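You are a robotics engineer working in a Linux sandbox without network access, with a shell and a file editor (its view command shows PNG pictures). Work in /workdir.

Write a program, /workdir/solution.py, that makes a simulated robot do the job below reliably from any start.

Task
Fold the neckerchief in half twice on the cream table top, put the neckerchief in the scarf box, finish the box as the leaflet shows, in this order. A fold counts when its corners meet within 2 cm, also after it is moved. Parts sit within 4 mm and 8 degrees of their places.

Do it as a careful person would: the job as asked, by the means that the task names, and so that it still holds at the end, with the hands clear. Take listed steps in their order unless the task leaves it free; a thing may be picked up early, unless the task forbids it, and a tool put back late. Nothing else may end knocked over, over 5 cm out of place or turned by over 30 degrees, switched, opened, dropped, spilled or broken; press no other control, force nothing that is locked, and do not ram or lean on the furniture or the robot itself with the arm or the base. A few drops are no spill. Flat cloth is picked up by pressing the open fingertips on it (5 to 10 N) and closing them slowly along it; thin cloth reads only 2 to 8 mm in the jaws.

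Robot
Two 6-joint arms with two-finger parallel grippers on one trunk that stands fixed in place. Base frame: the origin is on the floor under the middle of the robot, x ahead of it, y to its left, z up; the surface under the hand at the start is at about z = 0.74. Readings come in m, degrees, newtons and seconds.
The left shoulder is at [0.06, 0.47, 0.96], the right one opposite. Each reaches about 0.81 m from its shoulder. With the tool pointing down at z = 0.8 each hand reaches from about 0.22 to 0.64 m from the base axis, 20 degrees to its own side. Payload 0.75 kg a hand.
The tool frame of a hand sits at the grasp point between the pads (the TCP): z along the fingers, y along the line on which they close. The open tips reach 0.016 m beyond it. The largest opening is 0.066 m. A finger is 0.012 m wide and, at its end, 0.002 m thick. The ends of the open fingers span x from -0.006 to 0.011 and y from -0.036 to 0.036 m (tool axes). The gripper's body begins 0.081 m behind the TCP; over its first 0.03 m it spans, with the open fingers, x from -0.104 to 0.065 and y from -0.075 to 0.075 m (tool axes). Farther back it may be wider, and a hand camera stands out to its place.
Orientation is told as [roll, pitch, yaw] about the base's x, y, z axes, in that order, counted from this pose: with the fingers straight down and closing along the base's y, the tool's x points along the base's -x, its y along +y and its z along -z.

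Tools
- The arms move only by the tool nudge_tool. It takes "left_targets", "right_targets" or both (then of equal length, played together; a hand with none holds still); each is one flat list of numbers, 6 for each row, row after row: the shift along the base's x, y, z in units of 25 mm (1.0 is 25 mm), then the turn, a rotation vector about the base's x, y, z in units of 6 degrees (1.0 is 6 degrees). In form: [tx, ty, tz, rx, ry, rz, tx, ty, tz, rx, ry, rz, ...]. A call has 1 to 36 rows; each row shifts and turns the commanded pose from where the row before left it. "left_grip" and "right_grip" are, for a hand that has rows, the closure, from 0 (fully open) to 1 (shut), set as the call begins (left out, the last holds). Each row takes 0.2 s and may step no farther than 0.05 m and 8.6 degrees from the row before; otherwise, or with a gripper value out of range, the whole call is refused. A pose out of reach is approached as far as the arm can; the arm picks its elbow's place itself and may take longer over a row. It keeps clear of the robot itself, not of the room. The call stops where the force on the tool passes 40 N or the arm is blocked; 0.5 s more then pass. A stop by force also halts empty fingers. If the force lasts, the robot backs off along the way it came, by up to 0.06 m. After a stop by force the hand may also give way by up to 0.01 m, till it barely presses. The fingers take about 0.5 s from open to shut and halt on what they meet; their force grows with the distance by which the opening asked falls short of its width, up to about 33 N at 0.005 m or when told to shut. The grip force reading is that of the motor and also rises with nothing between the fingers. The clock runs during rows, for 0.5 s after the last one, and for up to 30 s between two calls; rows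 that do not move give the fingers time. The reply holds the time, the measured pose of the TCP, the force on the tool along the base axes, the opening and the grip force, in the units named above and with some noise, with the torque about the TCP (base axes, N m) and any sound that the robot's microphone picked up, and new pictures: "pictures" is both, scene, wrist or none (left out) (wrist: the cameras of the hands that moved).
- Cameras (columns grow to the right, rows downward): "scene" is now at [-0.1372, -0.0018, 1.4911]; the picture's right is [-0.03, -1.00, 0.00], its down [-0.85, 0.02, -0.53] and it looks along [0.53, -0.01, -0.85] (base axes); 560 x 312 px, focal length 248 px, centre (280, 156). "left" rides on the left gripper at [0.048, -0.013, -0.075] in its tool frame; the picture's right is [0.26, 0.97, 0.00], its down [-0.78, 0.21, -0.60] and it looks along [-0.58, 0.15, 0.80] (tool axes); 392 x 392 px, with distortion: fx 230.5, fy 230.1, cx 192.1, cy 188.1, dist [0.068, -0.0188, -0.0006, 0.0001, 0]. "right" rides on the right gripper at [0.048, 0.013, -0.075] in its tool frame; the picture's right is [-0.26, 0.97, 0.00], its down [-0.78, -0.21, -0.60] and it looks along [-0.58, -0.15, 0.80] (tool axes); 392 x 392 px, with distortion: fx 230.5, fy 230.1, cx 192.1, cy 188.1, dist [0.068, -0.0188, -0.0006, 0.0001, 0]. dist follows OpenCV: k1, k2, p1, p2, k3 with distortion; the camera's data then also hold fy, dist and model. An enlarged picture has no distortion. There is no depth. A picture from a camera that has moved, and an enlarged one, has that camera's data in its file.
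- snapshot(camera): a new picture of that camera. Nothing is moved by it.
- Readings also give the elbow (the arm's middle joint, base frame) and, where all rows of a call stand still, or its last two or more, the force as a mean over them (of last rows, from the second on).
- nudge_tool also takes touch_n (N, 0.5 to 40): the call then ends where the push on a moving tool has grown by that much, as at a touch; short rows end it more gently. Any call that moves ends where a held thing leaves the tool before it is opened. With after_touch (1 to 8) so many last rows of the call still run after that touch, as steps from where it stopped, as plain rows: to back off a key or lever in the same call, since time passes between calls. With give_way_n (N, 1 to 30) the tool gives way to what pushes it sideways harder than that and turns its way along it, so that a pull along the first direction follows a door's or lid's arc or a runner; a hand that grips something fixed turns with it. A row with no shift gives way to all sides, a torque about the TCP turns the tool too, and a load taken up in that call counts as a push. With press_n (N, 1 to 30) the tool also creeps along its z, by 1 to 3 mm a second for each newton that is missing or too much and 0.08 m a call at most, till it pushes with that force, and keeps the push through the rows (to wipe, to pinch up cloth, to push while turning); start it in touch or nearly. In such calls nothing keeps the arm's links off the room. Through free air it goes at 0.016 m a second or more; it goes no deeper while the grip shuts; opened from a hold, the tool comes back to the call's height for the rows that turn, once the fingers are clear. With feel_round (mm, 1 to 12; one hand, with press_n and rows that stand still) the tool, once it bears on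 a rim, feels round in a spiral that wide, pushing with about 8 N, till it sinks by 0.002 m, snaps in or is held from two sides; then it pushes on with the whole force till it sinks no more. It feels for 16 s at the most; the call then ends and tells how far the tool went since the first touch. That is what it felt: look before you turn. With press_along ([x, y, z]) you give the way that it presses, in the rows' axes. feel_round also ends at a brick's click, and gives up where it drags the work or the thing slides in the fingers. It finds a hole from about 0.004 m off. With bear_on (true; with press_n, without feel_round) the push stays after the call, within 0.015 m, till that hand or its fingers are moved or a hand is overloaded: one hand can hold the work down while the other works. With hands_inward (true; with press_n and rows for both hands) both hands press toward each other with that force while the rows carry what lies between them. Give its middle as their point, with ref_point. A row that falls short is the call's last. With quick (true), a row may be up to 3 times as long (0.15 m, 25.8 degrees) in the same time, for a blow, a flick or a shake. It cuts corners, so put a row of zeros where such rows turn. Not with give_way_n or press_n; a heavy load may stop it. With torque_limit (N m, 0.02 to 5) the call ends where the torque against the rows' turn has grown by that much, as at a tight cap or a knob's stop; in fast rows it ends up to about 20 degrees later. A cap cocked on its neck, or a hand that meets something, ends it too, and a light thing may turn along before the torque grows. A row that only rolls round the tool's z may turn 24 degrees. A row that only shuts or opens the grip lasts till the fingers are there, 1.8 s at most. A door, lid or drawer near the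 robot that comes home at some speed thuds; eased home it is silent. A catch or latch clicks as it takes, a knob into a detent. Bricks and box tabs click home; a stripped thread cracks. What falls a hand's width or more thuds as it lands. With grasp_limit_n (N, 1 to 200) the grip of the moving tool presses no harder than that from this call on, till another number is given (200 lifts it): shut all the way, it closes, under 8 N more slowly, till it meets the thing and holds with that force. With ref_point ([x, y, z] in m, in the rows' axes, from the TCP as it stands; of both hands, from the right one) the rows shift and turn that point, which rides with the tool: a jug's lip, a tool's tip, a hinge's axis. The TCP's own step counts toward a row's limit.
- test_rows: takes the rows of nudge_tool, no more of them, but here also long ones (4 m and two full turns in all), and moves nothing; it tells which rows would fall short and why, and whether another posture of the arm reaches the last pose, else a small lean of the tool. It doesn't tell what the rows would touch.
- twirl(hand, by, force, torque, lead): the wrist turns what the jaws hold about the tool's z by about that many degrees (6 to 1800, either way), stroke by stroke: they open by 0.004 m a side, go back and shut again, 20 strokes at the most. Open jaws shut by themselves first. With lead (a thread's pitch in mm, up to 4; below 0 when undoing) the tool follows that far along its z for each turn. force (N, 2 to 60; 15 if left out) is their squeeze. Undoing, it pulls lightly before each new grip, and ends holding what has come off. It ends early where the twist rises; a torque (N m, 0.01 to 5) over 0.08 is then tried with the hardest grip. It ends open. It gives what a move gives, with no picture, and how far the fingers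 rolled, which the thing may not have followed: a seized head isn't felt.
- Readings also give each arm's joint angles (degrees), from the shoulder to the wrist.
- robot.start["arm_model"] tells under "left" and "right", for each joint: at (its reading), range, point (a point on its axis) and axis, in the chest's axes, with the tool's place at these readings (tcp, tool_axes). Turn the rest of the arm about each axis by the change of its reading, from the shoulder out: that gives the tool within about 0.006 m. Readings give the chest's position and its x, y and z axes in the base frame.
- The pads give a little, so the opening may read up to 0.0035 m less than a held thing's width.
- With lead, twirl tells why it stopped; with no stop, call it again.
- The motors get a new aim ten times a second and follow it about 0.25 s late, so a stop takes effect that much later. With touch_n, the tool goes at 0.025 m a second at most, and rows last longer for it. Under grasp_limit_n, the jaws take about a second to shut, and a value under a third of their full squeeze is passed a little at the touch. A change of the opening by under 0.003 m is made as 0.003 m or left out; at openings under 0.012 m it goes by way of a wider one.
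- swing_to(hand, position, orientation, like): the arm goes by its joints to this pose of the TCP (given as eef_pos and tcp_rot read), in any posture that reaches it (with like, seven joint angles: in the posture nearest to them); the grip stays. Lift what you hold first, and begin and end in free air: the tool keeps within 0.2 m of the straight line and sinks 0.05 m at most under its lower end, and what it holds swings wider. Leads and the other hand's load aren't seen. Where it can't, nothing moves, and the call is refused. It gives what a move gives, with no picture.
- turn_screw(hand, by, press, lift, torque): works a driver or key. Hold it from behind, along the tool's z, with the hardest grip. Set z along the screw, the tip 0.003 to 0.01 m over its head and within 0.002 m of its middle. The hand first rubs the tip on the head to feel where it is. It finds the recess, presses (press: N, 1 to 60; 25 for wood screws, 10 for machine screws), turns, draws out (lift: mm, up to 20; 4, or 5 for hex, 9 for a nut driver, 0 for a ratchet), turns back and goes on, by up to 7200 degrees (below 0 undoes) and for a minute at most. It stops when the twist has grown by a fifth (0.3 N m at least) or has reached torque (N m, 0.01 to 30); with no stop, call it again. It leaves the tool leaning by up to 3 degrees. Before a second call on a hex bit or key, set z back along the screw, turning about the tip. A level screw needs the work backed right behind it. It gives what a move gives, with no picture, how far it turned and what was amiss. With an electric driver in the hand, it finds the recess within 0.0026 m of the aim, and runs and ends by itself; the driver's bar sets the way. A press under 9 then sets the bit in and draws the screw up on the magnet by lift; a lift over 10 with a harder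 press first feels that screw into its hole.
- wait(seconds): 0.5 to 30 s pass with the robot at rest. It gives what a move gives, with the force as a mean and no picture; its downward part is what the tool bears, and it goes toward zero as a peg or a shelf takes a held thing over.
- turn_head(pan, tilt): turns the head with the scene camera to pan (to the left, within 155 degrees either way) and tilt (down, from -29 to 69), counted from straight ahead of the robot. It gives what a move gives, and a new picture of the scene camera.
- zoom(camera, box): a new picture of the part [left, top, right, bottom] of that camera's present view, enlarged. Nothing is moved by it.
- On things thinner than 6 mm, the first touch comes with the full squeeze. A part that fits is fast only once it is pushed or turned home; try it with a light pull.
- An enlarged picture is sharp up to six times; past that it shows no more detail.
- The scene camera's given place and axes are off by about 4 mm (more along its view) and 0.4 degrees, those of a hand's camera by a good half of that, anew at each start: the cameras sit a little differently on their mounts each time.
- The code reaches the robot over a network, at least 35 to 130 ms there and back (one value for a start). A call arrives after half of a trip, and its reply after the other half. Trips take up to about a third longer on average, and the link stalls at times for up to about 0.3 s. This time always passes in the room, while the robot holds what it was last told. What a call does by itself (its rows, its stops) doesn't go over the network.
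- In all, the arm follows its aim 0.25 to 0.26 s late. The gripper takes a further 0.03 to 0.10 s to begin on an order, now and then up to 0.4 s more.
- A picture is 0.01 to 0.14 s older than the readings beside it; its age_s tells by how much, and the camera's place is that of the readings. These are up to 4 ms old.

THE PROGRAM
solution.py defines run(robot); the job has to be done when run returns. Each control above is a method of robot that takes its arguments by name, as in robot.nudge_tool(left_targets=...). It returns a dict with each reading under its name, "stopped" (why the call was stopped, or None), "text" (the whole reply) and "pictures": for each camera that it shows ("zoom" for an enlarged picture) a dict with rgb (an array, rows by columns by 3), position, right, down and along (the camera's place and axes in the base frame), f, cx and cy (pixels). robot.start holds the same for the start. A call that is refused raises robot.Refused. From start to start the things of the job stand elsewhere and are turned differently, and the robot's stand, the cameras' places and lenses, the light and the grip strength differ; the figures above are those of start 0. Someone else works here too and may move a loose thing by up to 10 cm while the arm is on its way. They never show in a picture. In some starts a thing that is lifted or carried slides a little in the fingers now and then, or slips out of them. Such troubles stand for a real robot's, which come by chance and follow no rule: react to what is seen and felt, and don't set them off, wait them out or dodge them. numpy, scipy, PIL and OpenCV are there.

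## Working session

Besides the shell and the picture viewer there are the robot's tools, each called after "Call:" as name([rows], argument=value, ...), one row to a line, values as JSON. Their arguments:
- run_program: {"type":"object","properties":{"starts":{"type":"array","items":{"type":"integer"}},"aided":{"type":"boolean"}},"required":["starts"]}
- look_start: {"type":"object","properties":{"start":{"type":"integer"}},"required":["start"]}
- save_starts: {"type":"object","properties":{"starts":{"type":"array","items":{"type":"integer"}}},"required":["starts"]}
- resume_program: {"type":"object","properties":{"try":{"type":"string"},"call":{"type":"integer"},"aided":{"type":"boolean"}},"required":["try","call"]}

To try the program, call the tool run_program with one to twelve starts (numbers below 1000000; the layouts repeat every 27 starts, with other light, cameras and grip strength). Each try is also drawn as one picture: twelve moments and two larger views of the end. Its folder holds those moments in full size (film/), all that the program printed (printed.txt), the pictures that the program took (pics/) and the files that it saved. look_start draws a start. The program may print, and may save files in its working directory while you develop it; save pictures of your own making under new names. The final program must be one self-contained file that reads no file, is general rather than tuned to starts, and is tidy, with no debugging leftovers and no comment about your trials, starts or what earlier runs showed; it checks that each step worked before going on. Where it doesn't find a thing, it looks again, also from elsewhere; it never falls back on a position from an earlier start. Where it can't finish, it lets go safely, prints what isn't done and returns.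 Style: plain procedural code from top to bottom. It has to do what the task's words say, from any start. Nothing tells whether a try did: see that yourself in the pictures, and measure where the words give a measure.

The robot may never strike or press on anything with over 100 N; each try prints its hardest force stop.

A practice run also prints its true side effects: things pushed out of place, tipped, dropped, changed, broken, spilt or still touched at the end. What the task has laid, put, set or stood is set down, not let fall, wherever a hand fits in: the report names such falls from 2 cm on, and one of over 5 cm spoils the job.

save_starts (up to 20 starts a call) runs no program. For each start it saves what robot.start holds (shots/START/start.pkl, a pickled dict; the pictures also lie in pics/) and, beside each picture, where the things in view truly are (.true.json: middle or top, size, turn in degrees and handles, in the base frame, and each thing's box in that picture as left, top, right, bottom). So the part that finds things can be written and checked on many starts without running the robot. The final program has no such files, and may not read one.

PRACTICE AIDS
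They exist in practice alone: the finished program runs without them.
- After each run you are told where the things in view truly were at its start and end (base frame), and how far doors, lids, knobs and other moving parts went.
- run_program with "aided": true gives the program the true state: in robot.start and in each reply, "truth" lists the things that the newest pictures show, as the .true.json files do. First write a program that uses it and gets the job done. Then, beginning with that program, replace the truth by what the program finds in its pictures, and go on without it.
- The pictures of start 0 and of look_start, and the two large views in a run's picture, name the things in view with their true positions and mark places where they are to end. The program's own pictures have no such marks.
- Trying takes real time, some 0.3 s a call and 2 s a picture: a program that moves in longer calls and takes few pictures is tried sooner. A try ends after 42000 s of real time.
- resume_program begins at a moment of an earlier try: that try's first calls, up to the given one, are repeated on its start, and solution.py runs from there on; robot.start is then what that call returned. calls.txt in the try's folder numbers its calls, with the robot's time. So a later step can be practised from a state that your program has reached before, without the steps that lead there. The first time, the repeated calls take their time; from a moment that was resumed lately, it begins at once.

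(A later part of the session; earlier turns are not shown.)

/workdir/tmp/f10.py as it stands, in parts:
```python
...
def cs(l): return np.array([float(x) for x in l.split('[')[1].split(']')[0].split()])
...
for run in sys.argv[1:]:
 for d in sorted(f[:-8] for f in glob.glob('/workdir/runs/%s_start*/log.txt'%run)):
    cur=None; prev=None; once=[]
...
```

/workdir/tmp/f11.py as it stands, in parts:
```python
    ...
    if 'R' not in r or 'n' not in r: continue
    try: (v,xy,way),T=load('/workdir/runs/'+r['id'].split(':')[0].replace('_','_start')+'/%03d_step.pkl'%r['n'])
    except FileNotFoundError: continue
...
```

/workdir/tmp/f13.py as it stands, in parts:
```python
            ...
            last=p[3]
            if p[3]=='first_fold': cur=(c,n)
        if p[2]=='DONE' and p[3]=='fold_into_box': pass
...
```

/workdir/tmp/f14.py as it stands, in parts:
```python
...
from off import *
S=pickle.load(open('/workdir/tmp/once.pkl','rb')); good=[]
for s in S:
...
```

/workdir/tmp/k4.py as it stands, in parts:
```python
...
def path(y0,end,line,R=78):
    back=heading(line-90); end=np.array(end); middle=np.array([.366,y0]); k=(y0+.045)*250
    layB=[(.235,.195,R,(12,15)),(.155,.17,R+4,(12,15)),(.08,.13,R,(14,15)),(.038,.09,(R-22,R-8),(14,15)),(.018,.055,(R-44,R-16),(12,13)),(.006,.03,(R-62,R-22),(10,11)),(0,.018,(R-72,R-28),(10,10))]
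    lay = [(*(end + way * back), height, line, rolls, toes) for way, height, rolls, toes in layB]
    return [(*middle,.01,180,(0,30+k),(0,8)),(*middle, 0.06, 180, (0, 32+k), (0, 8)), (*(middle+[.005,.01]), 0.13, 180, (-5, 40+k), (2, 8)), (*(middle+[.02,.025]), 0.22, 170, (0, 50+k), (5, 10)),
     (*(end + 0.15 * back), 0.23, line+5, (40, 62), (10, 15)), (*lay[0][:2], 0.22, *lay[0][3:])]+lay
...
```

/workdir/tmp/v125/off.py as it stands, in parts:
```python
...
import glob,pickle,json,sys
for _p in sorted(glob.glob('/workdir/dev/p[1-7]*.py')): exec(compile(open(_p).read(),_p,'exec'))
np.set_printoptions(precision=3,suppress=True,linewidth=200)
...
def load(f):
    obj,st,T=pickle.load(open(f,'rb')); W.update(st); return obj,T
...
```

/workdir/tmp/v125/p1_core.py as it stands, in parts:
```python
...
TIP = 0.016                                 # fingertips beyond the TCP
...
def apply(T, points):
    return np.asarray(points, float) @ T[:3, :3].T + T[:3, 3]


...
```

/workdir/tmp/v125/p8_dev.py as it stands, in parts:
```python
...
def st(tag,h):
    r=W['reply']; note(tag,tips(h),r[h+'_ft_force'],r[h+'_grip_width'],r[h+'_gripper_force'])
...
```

```bash
cd /workdir && cat > tmp/f15.py <<'E'
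import sys; sys.path.insert(0,'/workdir/tmp')
from f10 import *
np.set_printoptions(precision=0,suppress=True,linewidth=200)
X=[]
for r in rows:
    if 'res' not in r or r['res']>100: continue
    run,n=r['id'].split(':'); n=int(n); flat=None; c=None
    for l in open('/workdir/runs/'+run.replace('_','_start')+'/log.txt'):
        p=l.split()
        if len(p)<4: continue
        k=int(p[1][1:]) if p[1][0]=='#' else 0
        if p[2]=='STATE' and p[3]!='MEET' and k<=n: st=cs(l).reshape(4,3)*1000
        if p[2]=='STEP' and p[3]=='first_fold' and k<n: flat=st
        if p[2]=='laidB' and p[3]!='MEET' and k>n: c=cs(l).reshape(4,3)*1000; break
    if flat is None: continue
    k=np.argsort(flat[:,0]); C,B=sorted(k[:2],key=lambda i:-flat[i,1]); D,A=sorted(k[2:],key=lambda i:-flat[i,1])
    f=lambda a,b:((c[a]-c[b])*[1,-1,1])[[1,0,2]]
    X.append((r['st'].sum(),'%-12s s%2.0f/%2.0f R%.0f L%-3.0f %3.0f D%d'%(r['id'],r['st'].sum(),(st[C]-st[D])[0],r['R'],r['L'],r['len'],D%2),f(D,C),f(B,C),f(A,B)))
for x in sorted(X,key=lambda x:x[2][0]): print(x[1],*(','.join('%d'%round(t) for t in v).ljust(11) for v in x[2:]))
E
python3 tmp/f15.py 118 119 123 124 125
```

```text
118_51:212   s 4/10 R25 L22  176 D1 -45,-3,7    -5,2,0      0,-11,0    
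118_43:525   s 4/12 R24 L20  175 D0 -33,6,6     1,6,-1      -21,-5,0   
119_34:284   s 5/10 R22 L16  185 D1 -33,-1,5    -9,-23,3    10,19,-3   
118_46:360   s 5/14 R22 L22  174 D1 -32,3,1     5,2,0       -31,4,-4   
118_44:303   s 4/29 R17 L35  175 D1 -28,-15,2   -12,5,-1    0,-8,0     
118_39:500   s 2/12 R26 L22  175 D1 -21,0,-1    1,-5,-4     -12,-4,-1  
123_62:378   s 5/11 R22 L20  185 D1 -20,3,1     -8,-10,0    -18,2,1    
125_110:230  s 3/12 R22 L18  185 D0 -19,21,-1   -2,7,-1     5,-28,0    
118_39:296   s 5/11 R40 L26  177 D0 -18,-9,2    5,4,-1      -29,-9,0   
125_111:297  s 6/11 R30 L27  182 D1 -18,3,9     -6,1,-1     -7,-4,-1   
125_117:397  s 3/13 R31 L146 178 D1 -18,-1,6    -3,-2,-2    -3,-3,-7   
125_133:320  s 3/14 R30 L27  183 D1 -18,-8,3    -2,-7,-1    -5,1,0     
123_69:733   s 5/12 R19 L124 177 D1 -16,0,-5    5,-10,-9    1,12,-1    
118_51:491   s 2/ 8 R22 L67  177 D1 -14,0,10    -4,1,0      -2,-7,0    
118_53:277   s 4/20 R17 L26  176 D1 -14,-23,14  -7,4,-3     -16,2,0    
119_35:627   s 5/ 8 R42 L36  183 D1 -13,-2,11   0,-1,-6     -5,-2,0    
124_78:209   s 4/14 R29 L16  183 D1 -11,-3,8    2,-11,0     -10,2,-2   
125_114:428  s 2/11 R21 L32  186 D0 -9,-2,2     -7,6,-1     -7,-6,0    
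125_108:316  s 5/13 R24 L18  187 D0 -8,1,-1     25,4,-4     -8,-9,0    
123_72:390   s 4/18 R27 L19  168 D1 -6,-19,1    0,-2,-1     4,-18,0    
118_52:391   s 5/10 R22 L34  177 D0 -5,2,1      -5,7,0      -7,-5,-1   
123_73:483   s 8/10 R20 L16  173 D1 -5,-7,8     7,-3,-1     -1,-9,0    
124_79:302   s 4/ 9 R22 L31  194 D0 -4,2,2      0,4,-1      -6,-8,0    
118_36:617   s 5/17 R18 L47  177 D0 -3,10,3     -15,27,0    2,-15,0    
119_29:369   s 6/10 R19 L34  173 D0 -3,5,2      27,20,-1    -6,-9,-1   
124_80:332   s 4/11 R29 L43  177 D0 -3,1,2      7,1,-1      -35,-35,0  
118_28:450   s 7/ 6 R22 L34  177 D0 -2,1,0      2,7,-7      -25,-21,-3 
118_41:335   s 8/ 6 R18 L21  175 D0 -2,17,-6    15,19,-14   -10,-3,0   
119_27:320   s 3/11 R15 L22  185 D0 -2,4,3      -29,49,0    -37,-12,0  
125_112:337  s 4/ 7 R50 L104 183 D0 -2,1,4      26,6,-2     -36,-13,0  
125_130:226  s 3/ 7 R22 L25  177 D0 -2,0,1      13,1,1      -11,-4,-2  
118_43:268   s 5/12 R20 L34  176 D1 -1,-18,11   -1,2,0      6,-8,0     
119_31:250   s 4/15 R21 L34  178 D0 -1,-3,5     -5,4,0      -9,-6,0    
124_67:343   s 6/15 R21 L21  172 D1 -1,-9,5     -2,-3,0     9,-8,0     
119_48:493   s 9/ 8 R32 L106 177 D0 1,-6,3      6,5,-1      -27,-23,-2 
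125_130:526  s 2/ 0 R25 L18  176 D0 2,-1,3      48,7,-1     -2,-10,-1  
118_38:256   s 6/ 6 R24 L24  176 D0 3,0,4       9,13,-11    -21,-10,-3 
119_45:425   s 7/ 7 R22 L51  174 D0 3,-2,3      4,9,-1      1,-18,-1   
124_85:567   s 5/ 1 R22 L100 176 D0 3,12,-5     7,17,-12    -16,6,0    
125_109:270  s 3/ 8 R21 L21  169 D1 3,-17,3     1,-18,1     3,3,-1     
124_83:630   s 3/-2 R26 L31  177 D0 10,11,11    17,22,0     -1,-8,-1   
119_50:261   s 3/ 6 R28 L17  173 D0 13,-12,2    18,-2,1     -10,-9,-1  
119_33:430   s 4/-8 R29 L19  188 D0 14,14,2     17,6,-7     -12,-1,-2  
```

```bash
cd /workdir && python3 - <<'E'
import sys; sys.argv=['x','115','116','117','118','119','123','124','125']; sys.path.insert(0,'/workdir/tmp'); sys.path.insert(0,'/workdir/dev')
from f10 import rows
from off import *
L={}; B={}
for r in rows:
    if 'R' not in r or 'n' not in r: continue
    try: (v,xy,out),T=load('/workdir/runs/'+r['id'].split(':')[0].replace('_','_start')+'/%03d_step.pkl'%r['n'])
    except Exception: continue
    t=v['tool']; L.setdefault(4*round((np.degrees(np.arccos(-t[2,2]))-31)/4)+30,[]).append('%.0f>%s'%(r['R'],r.get('res','-')))
    B.setdefault(r['id'].split(':')[0],[]).append(round(r['R']))
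    side=(apply(t,[.0095,0,TIP])[:2]-xy)@[-out[1],out[0]]*1000; r['side']=side
for k in sorted(L): print(k,' '.join(L[k]) if k>30 else len(L[k]))
print({k:v for k,v in B.items() if len(v)>1})
print(' '.join('%.0f:%.0f'%(r['side'],r['R']) for r in sorted((r for r in rows if 'side' in r),key=lambda r:r['side'])))
E
```

```text
30 62
34 0>- 50>38
38 21>26 26>28
42 19>19 19>34 21>14 26>- 22>27 22>47
{'117_3': [20, 28], '117_6': [18, 14], '117_7': [18, 16], '117_8': [21, 24], '118_38': [24, 12], '118_39': [40, 26], '118_43': [20, 24], '118_51': [25, 22], '124_82': [19, 19], '124_83': [26, 26], '125_112': [0, 50], '125_113': [19, 18], '125_114': [0, 18, 21], '125_115': [18, 0], '125_130': [0, 22, 14, 25]}
-2:20 -2:21 -2:0 -2:18 -2:31 -2:0 -2:21 -2:38 -1:0 -1:16 -1:26 -1:21 -1:19 -1:29 -1:50 -1:30 -1:24 -1:18 -1:19 -0:18 -0:14 -0:29 -0:22 -0:30 0:24 0:18 0:20 0:19 1:18 1:22 1:22 1:20 1:28 1:33 1:21 1:18 1:21 1:20 1:26 1:22 1:19 1:25 1:26 1:22 1:24 2:32 2:27 2:25 2:17 2:18 2:22 2:14 2:17 2:28 2:0 2:29 2:24 2:22 3:22 3:22 3:25 3:19 3:40 3:20 3:22 3:24 4:19 4:42 4:12 4:22 5:21 6:15
```

```bash
cd /workdir && for s in 113 114; do awk '/MARK gifts/{f=1} /GIFT ring/{f=0} f' runs/125_start$s/log.txt | grep -E "GIFT|gripped| over | sunk | felt |pressed down|!!|~~" | cut -d' ' -f3- | sed 's/  */ /g' | cut -c1-110 | awk '/over|sunk|felt|pressed|!!|~~|pull_out/'; echo; done | head -50
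```

```text
over [-0.961 1.857 20.11 ] [0.435 0.036 0.224] [-2.7, -0.8, 2.1] 0.0203
sunk [ 2.513 -0.869 1.196] [-0.054 -0.3 0.101] [-4.9, 3.5, 15.0] 0.0202
pressed down scent bottle [ 0.389 -1.692 6.999]
GIFT scent bottle pull_out
over [ 1.177 -1.411 21.036] [-0.332 -0.289 0.246] [-1.8, 0.4, 1.5] 0.0202
sunk [ 2.76 -1.43 3.281] [-0.247 -0.079 0.125] [-0.1, 5.2, 16.3] 0.0202
pressed down scent bottle [ 0.155 -0.621 6.699]
GIFT scent bottle pull_out
over [ 0.872 -0.73 21.16 ] [-0.189 -0.082 0.319] [-2.1, -0.4, 1.9] 0.0202
sunk [ 1.927 -1.474 12.695] [-0.48 -0.028 -0.051] [-0.7, 1.3, 4.8] 0.0202
over [ 0.218 -0.103 21.64 ] [ 0.024 -0.007 0.023] [-1.5, -0.7, 1.9] 0.0202
sunk [1.457 0.568 3.267] [-0.102 0.097 0.189] [-9.8, -1.1, 5.2] 0.0202
over [-3.326 -0.431 19.457] [-0.048 0.789 -0.268] [-7.4, -2.2, 2.8] 0.0261
sunk [1.755 1.243 5.197] [ 0.028 -0.44 0.368] [1.4, 1.5, -0.7] 0.0262

over [-0.208 -0.04 20.896] [ 0.007 0.101 -0.136] [1.6, -0.5, 2.3] 0.0203
sunk [ 4.462 -1.075 8.296] [-0.422 -0.323 0.07 ] [2.3, 4.1, 7.9] 0.0203
pressed down scent bottle [0.675 0.042 6.974]
GIFT scent bottle pull_out
over [-0.426 -0.696 21.452] [-0.094 -0.114 -0.186] [-0.2, -0.2, 2.6] 0.0203
sunk [ 0.838 -0.068 4.101] [-0.008 0.082 0.007] [-0.3, -1.2, 5.8] 0.0203
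over [ 0.379 -0.955 19.111] [-0.491 -0.304 -0.061] [-1.3, -0.8, 1.8] 0.0262
sunk [0.946 0.271 2.685] [-0.171 -0.33 0.046] [5.0, 1.2, 9.1] 0.0262
pressed down cedar block [ 0.572 -0.4 9.382]
GIFT cedar block pull_out
over [-4.487 -0.706 20.176] [0.02 0.718 0.216] [-4.1, 0.6, 2.4] 0.0262
sunk [ 0.726 -0.035 2.948] [ 0.089 -0.092 0.184] [-0.1, 0.5, 3.4] 0.0262
```

```bash
cd /workdir; ls dev tmp | head -120; wc -l dev/p*.py; cat dev/p7c_job.py
```

```text
dev:
arm.py
base0.py
build.py
ed.py
m_all.py
m_cal.py
m_g.py
m_look.py
m_t.py
m_t_once.py.txt
m_u.py
m_v.py
m_x.py
m_y.py
mock.py
off.py
p1_core.py
p2_calib.py
p3_see.py
p4_gifts.py
p5_lid.py
p6_print.py
p7_cloth.py
p7b_fold.py
p7c_job.py
p8_dev.py
vis.py
x_util.py

tmp:
a.png
asym.py
aw.py
b.png
ba.py
bd.py
bord.py
bx.py
c.png
c1.py
c2.py
c3.py
c4a.txt
c4b.txt
ch.pkl
ch.py
ch2.py
ch3.py
ch4.py
ch5.py
ch6.py
chain.py
chain2.py
chain3.py
chain4.py
chain5.py
chain6.py
chain7.py
chain8.py
chain9.py
chk.py
cl.py
cl2.py
cn.py
corn.py
corners_117.pkl
corners_118.pkl
corners_119.pkl
corners_122.pkl
corners_123.pkl
cp.pkl
cp.py
cz.py
cz2.py
dr.py
e.py
e1.py
e120.py
e120b.py
e123.py
e124.py
e125.py
e125b.py
e2.py
e3.py
f1.py
f10.py
f11.py
f12.py
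f13.py
f14.py
f15.py
f2.py
f3.py
f4.py
f5.py
f6.py
f7.py
f8.py
f9.py
fc.py
fc1.py
fc95.txt
fl.py
flat_118.pkl
flat_119.pkl
flat_122.pkl
gifts.py
gl.py
gp.py
gp2.py
gp3.py
gr.py
gr2.py
gs.py
gs2.py
gv.py
hg.py
hg2.py
   470 dev/p1_core.py
   219 dev/p2_calib.py
   175 dev/p3_see.py
   491 dev/p4_gifts.py
   171 dev/p5_lid.py
   201 dev/p6_print.py
   393 dev/p7_cloth.py
   364 dev/p7b_fold.py
   206 dev/p7c_job.py
    93 dev/p8_dev.py
  2783 total


# ---------------------------------------------------------------- the neckerchief, from the heap into the box

def corner_pinch(hand, sheet, wish):
    """(cost, spot) of the best pinch at a corner. Where there is room, it closes along the sheet's first edge."""
    choices = []
    for doubt, (way, farther) in enumerate(((sheet, 0.0), (sheet, 0.01), (flipped(sheet), 0.0))):
        xy = on_sheet(way, CORNER_HOLD + [farther, 0])
        cost, yaw, lean = pinch_choice(hand, xy, way[1], wish if way is sheet else None)
        choices.append((cost + 1.5 * doubt, (xy, yaw, lean)))
    return min(choices, key=lambda choice: choice[0])


def edge_pair(corners):
    """Pinches (xy, yaw, lean) for both hands at the two ends of one edge, and the way in which the cloth lies from it;
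    None if there are none."""
    ways, best = [way for sheet in corners for way in (sheet, flipped(sheet))], (20.0, None)
    for left, right in ((left, right) for left in ways for right in ways if left[0, 1] > right[0, 1] - 0.12 and left is not right):
        way = right[0] - left[0]
        if 0.3 < np.linalg.norm(way) < 0.41 and left[2] @ right[2] > 0.5 and min(left[1] @ unit(way), -right[1] @ unit(way)) > 0.8:
            ahead_of = wrap(bearing(way) + 90)
            costs, spots = zip(*(corner_pinch(hand, sheet, ahead_of) for hand, sheet in zip(HANDS, (left, right))))
            total = sum(costs) + abs(ahead_of) / 40 + 8 * (left[2] @ heading(ahead_of) < 0)
            best = min(best, (total, (dict(zip(HANDS, spots)), left[2])), key=lambda choice: choice[0])
    return best[1]


def spread_by_edge(plan, spots, inward, turn_round):
    """Lifts the cloth by two neighbouring corners and lays it out anew."""
    note("EDGE", spots)
    if not pinch_pair(plan, spots, False):
        return False
    left, right = (spots[hand][0] for hand in HANDS)
    ahead_of = wrap(bearing(right - left) + 90)
    yaws = {hand: 90 * round((yaw - ahead_of) / 90) for hand, (_, yaw, _) in spots.items()}
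    half = hang_taut(yaws, dist(left, right) + 0.01)
    return half is not None and lay_flat(half, yaws, turn_round or inward @ heading(ahead_of) < 0)


def spread_from_heap(plan, failures):
    """Each hand turns so that the edge between them runs straight. Which edge that is at the older hold shows in the length:
    a pinch gathers up some of the edge along which it closes."""
    holds = hang_by_two_corners(plan, failures)
    if holds is None:
        return False
    kept, last = holds

    def yaws(sense):
        return {hold["hand"]: hold["twist"] - SIDE[hold["hand"]] * 90 + 45 * way for hold, way in ((kept, sense), (last, last["sense"]))}
    sense, longer = SIDE[kept["hand"]], 0.035 * last["across"]
    half = hang_taut(yaws(sense), 0.35 + longer)
    if half is not None and kept["sense"] * np.sign(0.324 + longer - 2 * half) != sense:
        sense = -sense
        half = hang_taut(yaws(sense), 0.35 + longer)
    note("SENSE", kept["hand"], sense * SIDE[kept["hand"]], last["sense"] * SIDE[last["hand"]], last["across"], yaws(sense))
    return half is not None and lay_flat(half, yaws(sense))


def cloth_astray():
    """Whether much of the cloth lies on the box or the lid, or away from the middle of the table."""
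    cartons = np.vstack([carton_blocks(name) for name in SHAPES])
    return len(W["cloth"]) > 0 and np.mean([abs(xy[1] - cloth_middle()) > 0.3 or xy[0] > 0.7 or clearance([above(xy, 0.0)], cartons) < 0
                                            for xy in W["cloth"]]) > 0.3


def fetch_cloth(attempt):
    """Pinches the cloth where it lies, clear of the box's walls, and lifts it to the middle of the table."""
    middle, box = np.median(W["cloth"], axis=0), flat_frame(W["box"])
    hand = "right" if middle[1] < cloth_middle() else "left"
    in_box = np.abs(apply(np.linalg.inv(box), np.c_[W["cloth"], np.zeros(len(W["cloth"]))])[:, :2] - [-0.029, 0]).max(1) < 0.085
    for k in np.argsort(np.linalg.norm(W["cloth"] - middle, axis=1))[attempt % 3:]:
        xy, way = W["cloth"][k], W["box"][2] + 45 * (attempt % 4 // 2) + 90 * (attempt % 2)
        cost, yaw, lean = (0, wrap(way, 180), 0) if in_box[k] and hand == "right" else pinch_choice(hand, xy, heading(way))
        if cost < 3:
            hover({hand: (xy, yaw, lean)})
            way = [(*xy, 0.25, yaw), (*(xy + unit(shoulder(hand)[:2] - xy) * 0.05), 0.42, yaw),
                   (0.36, cloth_middle() + SIDE[hand] * 0.1, 0.4, outward(hand, (0.36, 0)))]
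            return pinch({hand: (xy, yaw, lean)}, 0.005, False) and haul({hand: way})
    return False


def fold_point(plan, sheets, i):
    """Where the i-th line of nodes goes round the fold, and how much longer the print makes the half under it."""
    j = max(j for k, j in sheets if k == i and j < 3)
    inner = on_sheet(sheets[i, j], NODES[[i, j]])
    rest = cloth_ends(plan, inner, sheets[i, j][2])
    point = inner + unit(sheets[i, j][2]) * rest
    return point, CLOTH - NODES[j] - rest - dist(point, on_sheet(sheets[i, 0], (NODES[i], 0)))


def lower_stripe_shows(plan, corner, u, v):
    """Whether white shows outside the upper layer's stripe at a corner, which is then short or tucked in."""
    uv, inner = patch((-0.015, 0.024), (-0.015, 0.024)), cv2.erode(cloth_outline(plan)[1], np.ones((5, 5)))
    return plan_sample(plan, plan["ink"] * inner, corner + uv[uv.min(1) < 0.008] @ [u, v]).max() > 0.55


def read_fold(plan, edges):
    """Of a cloth that is well folded once: the middles of its open edge and of its fold, and the way from the fold to
    that edge. Otherwise None."""
    needed = (0, 0), (3, 0), (6, 0), (3, 1)
    edge = next((edge for edge in edges if all(node in edge for node in needed) and edge[3, 0][2][0] < -0.9), None)
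    if edge is None or not 0.45 < share_covered(plan) < 0.58:
        return None
    ends = [(i, on_sheet(edge[i, 0], (u, 0)), way * edge[i, 0][1], edge[i, 0][2]) for i, u, way in ((0, 0, 1), (6, CLOTH, -1))]
    aside = 0                               # toward the middle of the lower layer
    for i, corner, u, v in ends:
        step, shear, longer = overhang(plan, corner, -v, u), overhang(plan, corner, -u, v), fold_point(plan, edge, i)[1]
        note("ONCE", np.array([step, shear, longer, lower_stripe_shows(plan, corner, u, v) / 1000]) * 1000)
        if lower_stripe_shows(plan, corner, u, v) or not (-0.008 < step < 0.013 and shear < 0.01 and -0.005 < longer < 0.026):
            return None
        aside -= 0.4 * shear * u
    sheet = edge_middle(plan, edge)
    middle = on_sheet(sheet, (CLOTH / 2 + aside @ sheet[1], 0))
    return middle, fold_point(plan, edge, 3)[0], heading(bearing(sheet[1] * np.sign(sheet[1][1])) - 90)


def read_square(plan, sheets):
    """Of a cloth that is well folded twice: its sheets, told so that v runs toward the last fold. Otherwise None."""
    if not all(node in sheets for node in ((0, 0), (0, 1), (1, 0), (1, 1))) or not 0.21 < share_covered(plan) < 0.31:
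        return None
    turned = {(j, i): flipped(sheet) for (i, j), sheet in sheets.items()}
    sheets, turned = sorted((sheets, turned), key=lambda told: -np.linalg.det(told[1, 1][1:]))
    corner, u, v = sheets[0, 0]
    juts = overhang(plan, corner, -u, v), overhang(plan, corner, -v, u)
    longer = fold_point(plan, turned, 1)[1]
    note("TWICE", np.array([*juts, fold_point(plan, sheets, 1)[1], longer]) * 1000, share_covered(plan), bearing(-v))
    if not (corners_meet(juts) and -0.014 < longer < 0.02 and abs(wrap(bearing(-v) - 85)) < 40):
        return None
    return sheets if corners_meet(juts, corner_height(corner, u, v)) else None


def box_square(plan, sheets, attempt):
    """Takes the square next to its closed corner, which stands a little off the table, and draws it into the box."""
    sheet = sheets.get((2, 2), sheets[1, 1])
    inner = on_sheet(sheet, (CLOTH / 2 - (0.031, 0.019, 0.049)[attempt % 3], 0.15))
    target = inner + unit(sheet[2]) * (cloth_ends(plan, inner, sheet[2]) - 0.014)
    box = locate_carton("box")[0]
    W["box"] = W["box"] if box is None else box
    return scoop(target, bearing(-sheet[2]) - 15) and draw_into_box(bearing(on_sheet(sheet, (CLOTH / 4, CLOTH / 4)) - target))


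def cloth_boxed():
    """Whether the cloth lies folded in its compartment."""
    inside = [clearance([above(xy, 0.0)], carton_blocks("box")) < 0 for xy in W["cloth"]]
    square = square_in_box() if np.sum(inside) > 0.6 * len(inside) else None
    if square is None:
        return False
    meet("BOXED")
    shift, turned = square
    return CLOTH / 4 * abs(heading(turned)).sum() + abs(shift @ flat_frame(W["box"])[:2, :2]).max() < COMPARTMENT_HALF + 0.035


def next_step(done, failures):
    """Looks at the cloth and gives what comes next for it: a function and its arguments.

    `done` lists the earlier steps, of which the last so many were failures.
    """
    def fresh(step, times=2):
        return done[-times:] != [step] * times
    if cloth_astray():
        return fetch_cloth, done.count(fetch_cloth)
    plan = see_cloth()
    corners = [sheet for sheet, _ in find_corners(plan, 0.4)]
    edges = by_edges(flat_part(plan, corners))
    note("NODES", len(corners), len(edges[0]))
    true_state(plan)  # DEV
    square = read_square(plan, edges[0]) if failures < 4 else None
    if square is not None:
        return box_square, plan, square, done.count(box_square)
    fold = read_fold(plan, edges) if fresh(second_fold) else None
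    if fold is not None:
        return second_fold, plan, *fold
    spots = middle_spots(plan, edges) if len(edges[0]) >= 35 and fresh(first_fold) and not W.get("laid away") else None
    if spots is not None and not any(tucked_under(plan, sheet) for sheet in far_corners(edges)):
        return first_fold, plan, spots
    pair = edge_pair(corners) if fresh(spread_by_edge, 6) and share_covered(plan) > 0.62 else None
    if pair is not None:
        return spread_by_edge, plan, *pair, spots is not None
    return spread_from_heap, plan, failures


PATIENCE = 6500                             # seconds after which no more folding is begun


def fold_into_box():
    """Spreads and folds the cloth, anew whenever a fold is not good enough, till it lies folded in the box."""
    done, failures = [], 0
    while W["reply"]["time_s"] < PATIENCE and failures < 16:
        try:
            clear_the_table()
            mark("look")
            if cloth_boxed():
                return
            step, *arguments = next_step(done, failures)
            if W["reply"]["time_s"] > OPT["until"] + {first_fold: 40, second_fold: 120, box_square: 250}.get(step, 0): break  # DEV
            if step is box_square and W["reply"]["time_s"] < OPT["box"]: note("STEP", "GOOD"); step, arguments = spread_from_heap, [arguments[0], 0]  # DEV
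            done.append(step)
            note("STEP", step.__name__)
            failures = 0 if step(*arguments) else failures + 1
            put_down()
        except (Trouble, W["robot"].Refused) as trouble:
            note("TROUBLE", trouble, where())
            failures += 1
            free_the_hands()
    raise Trouble("the neckerchief is not folded and in the box")
```

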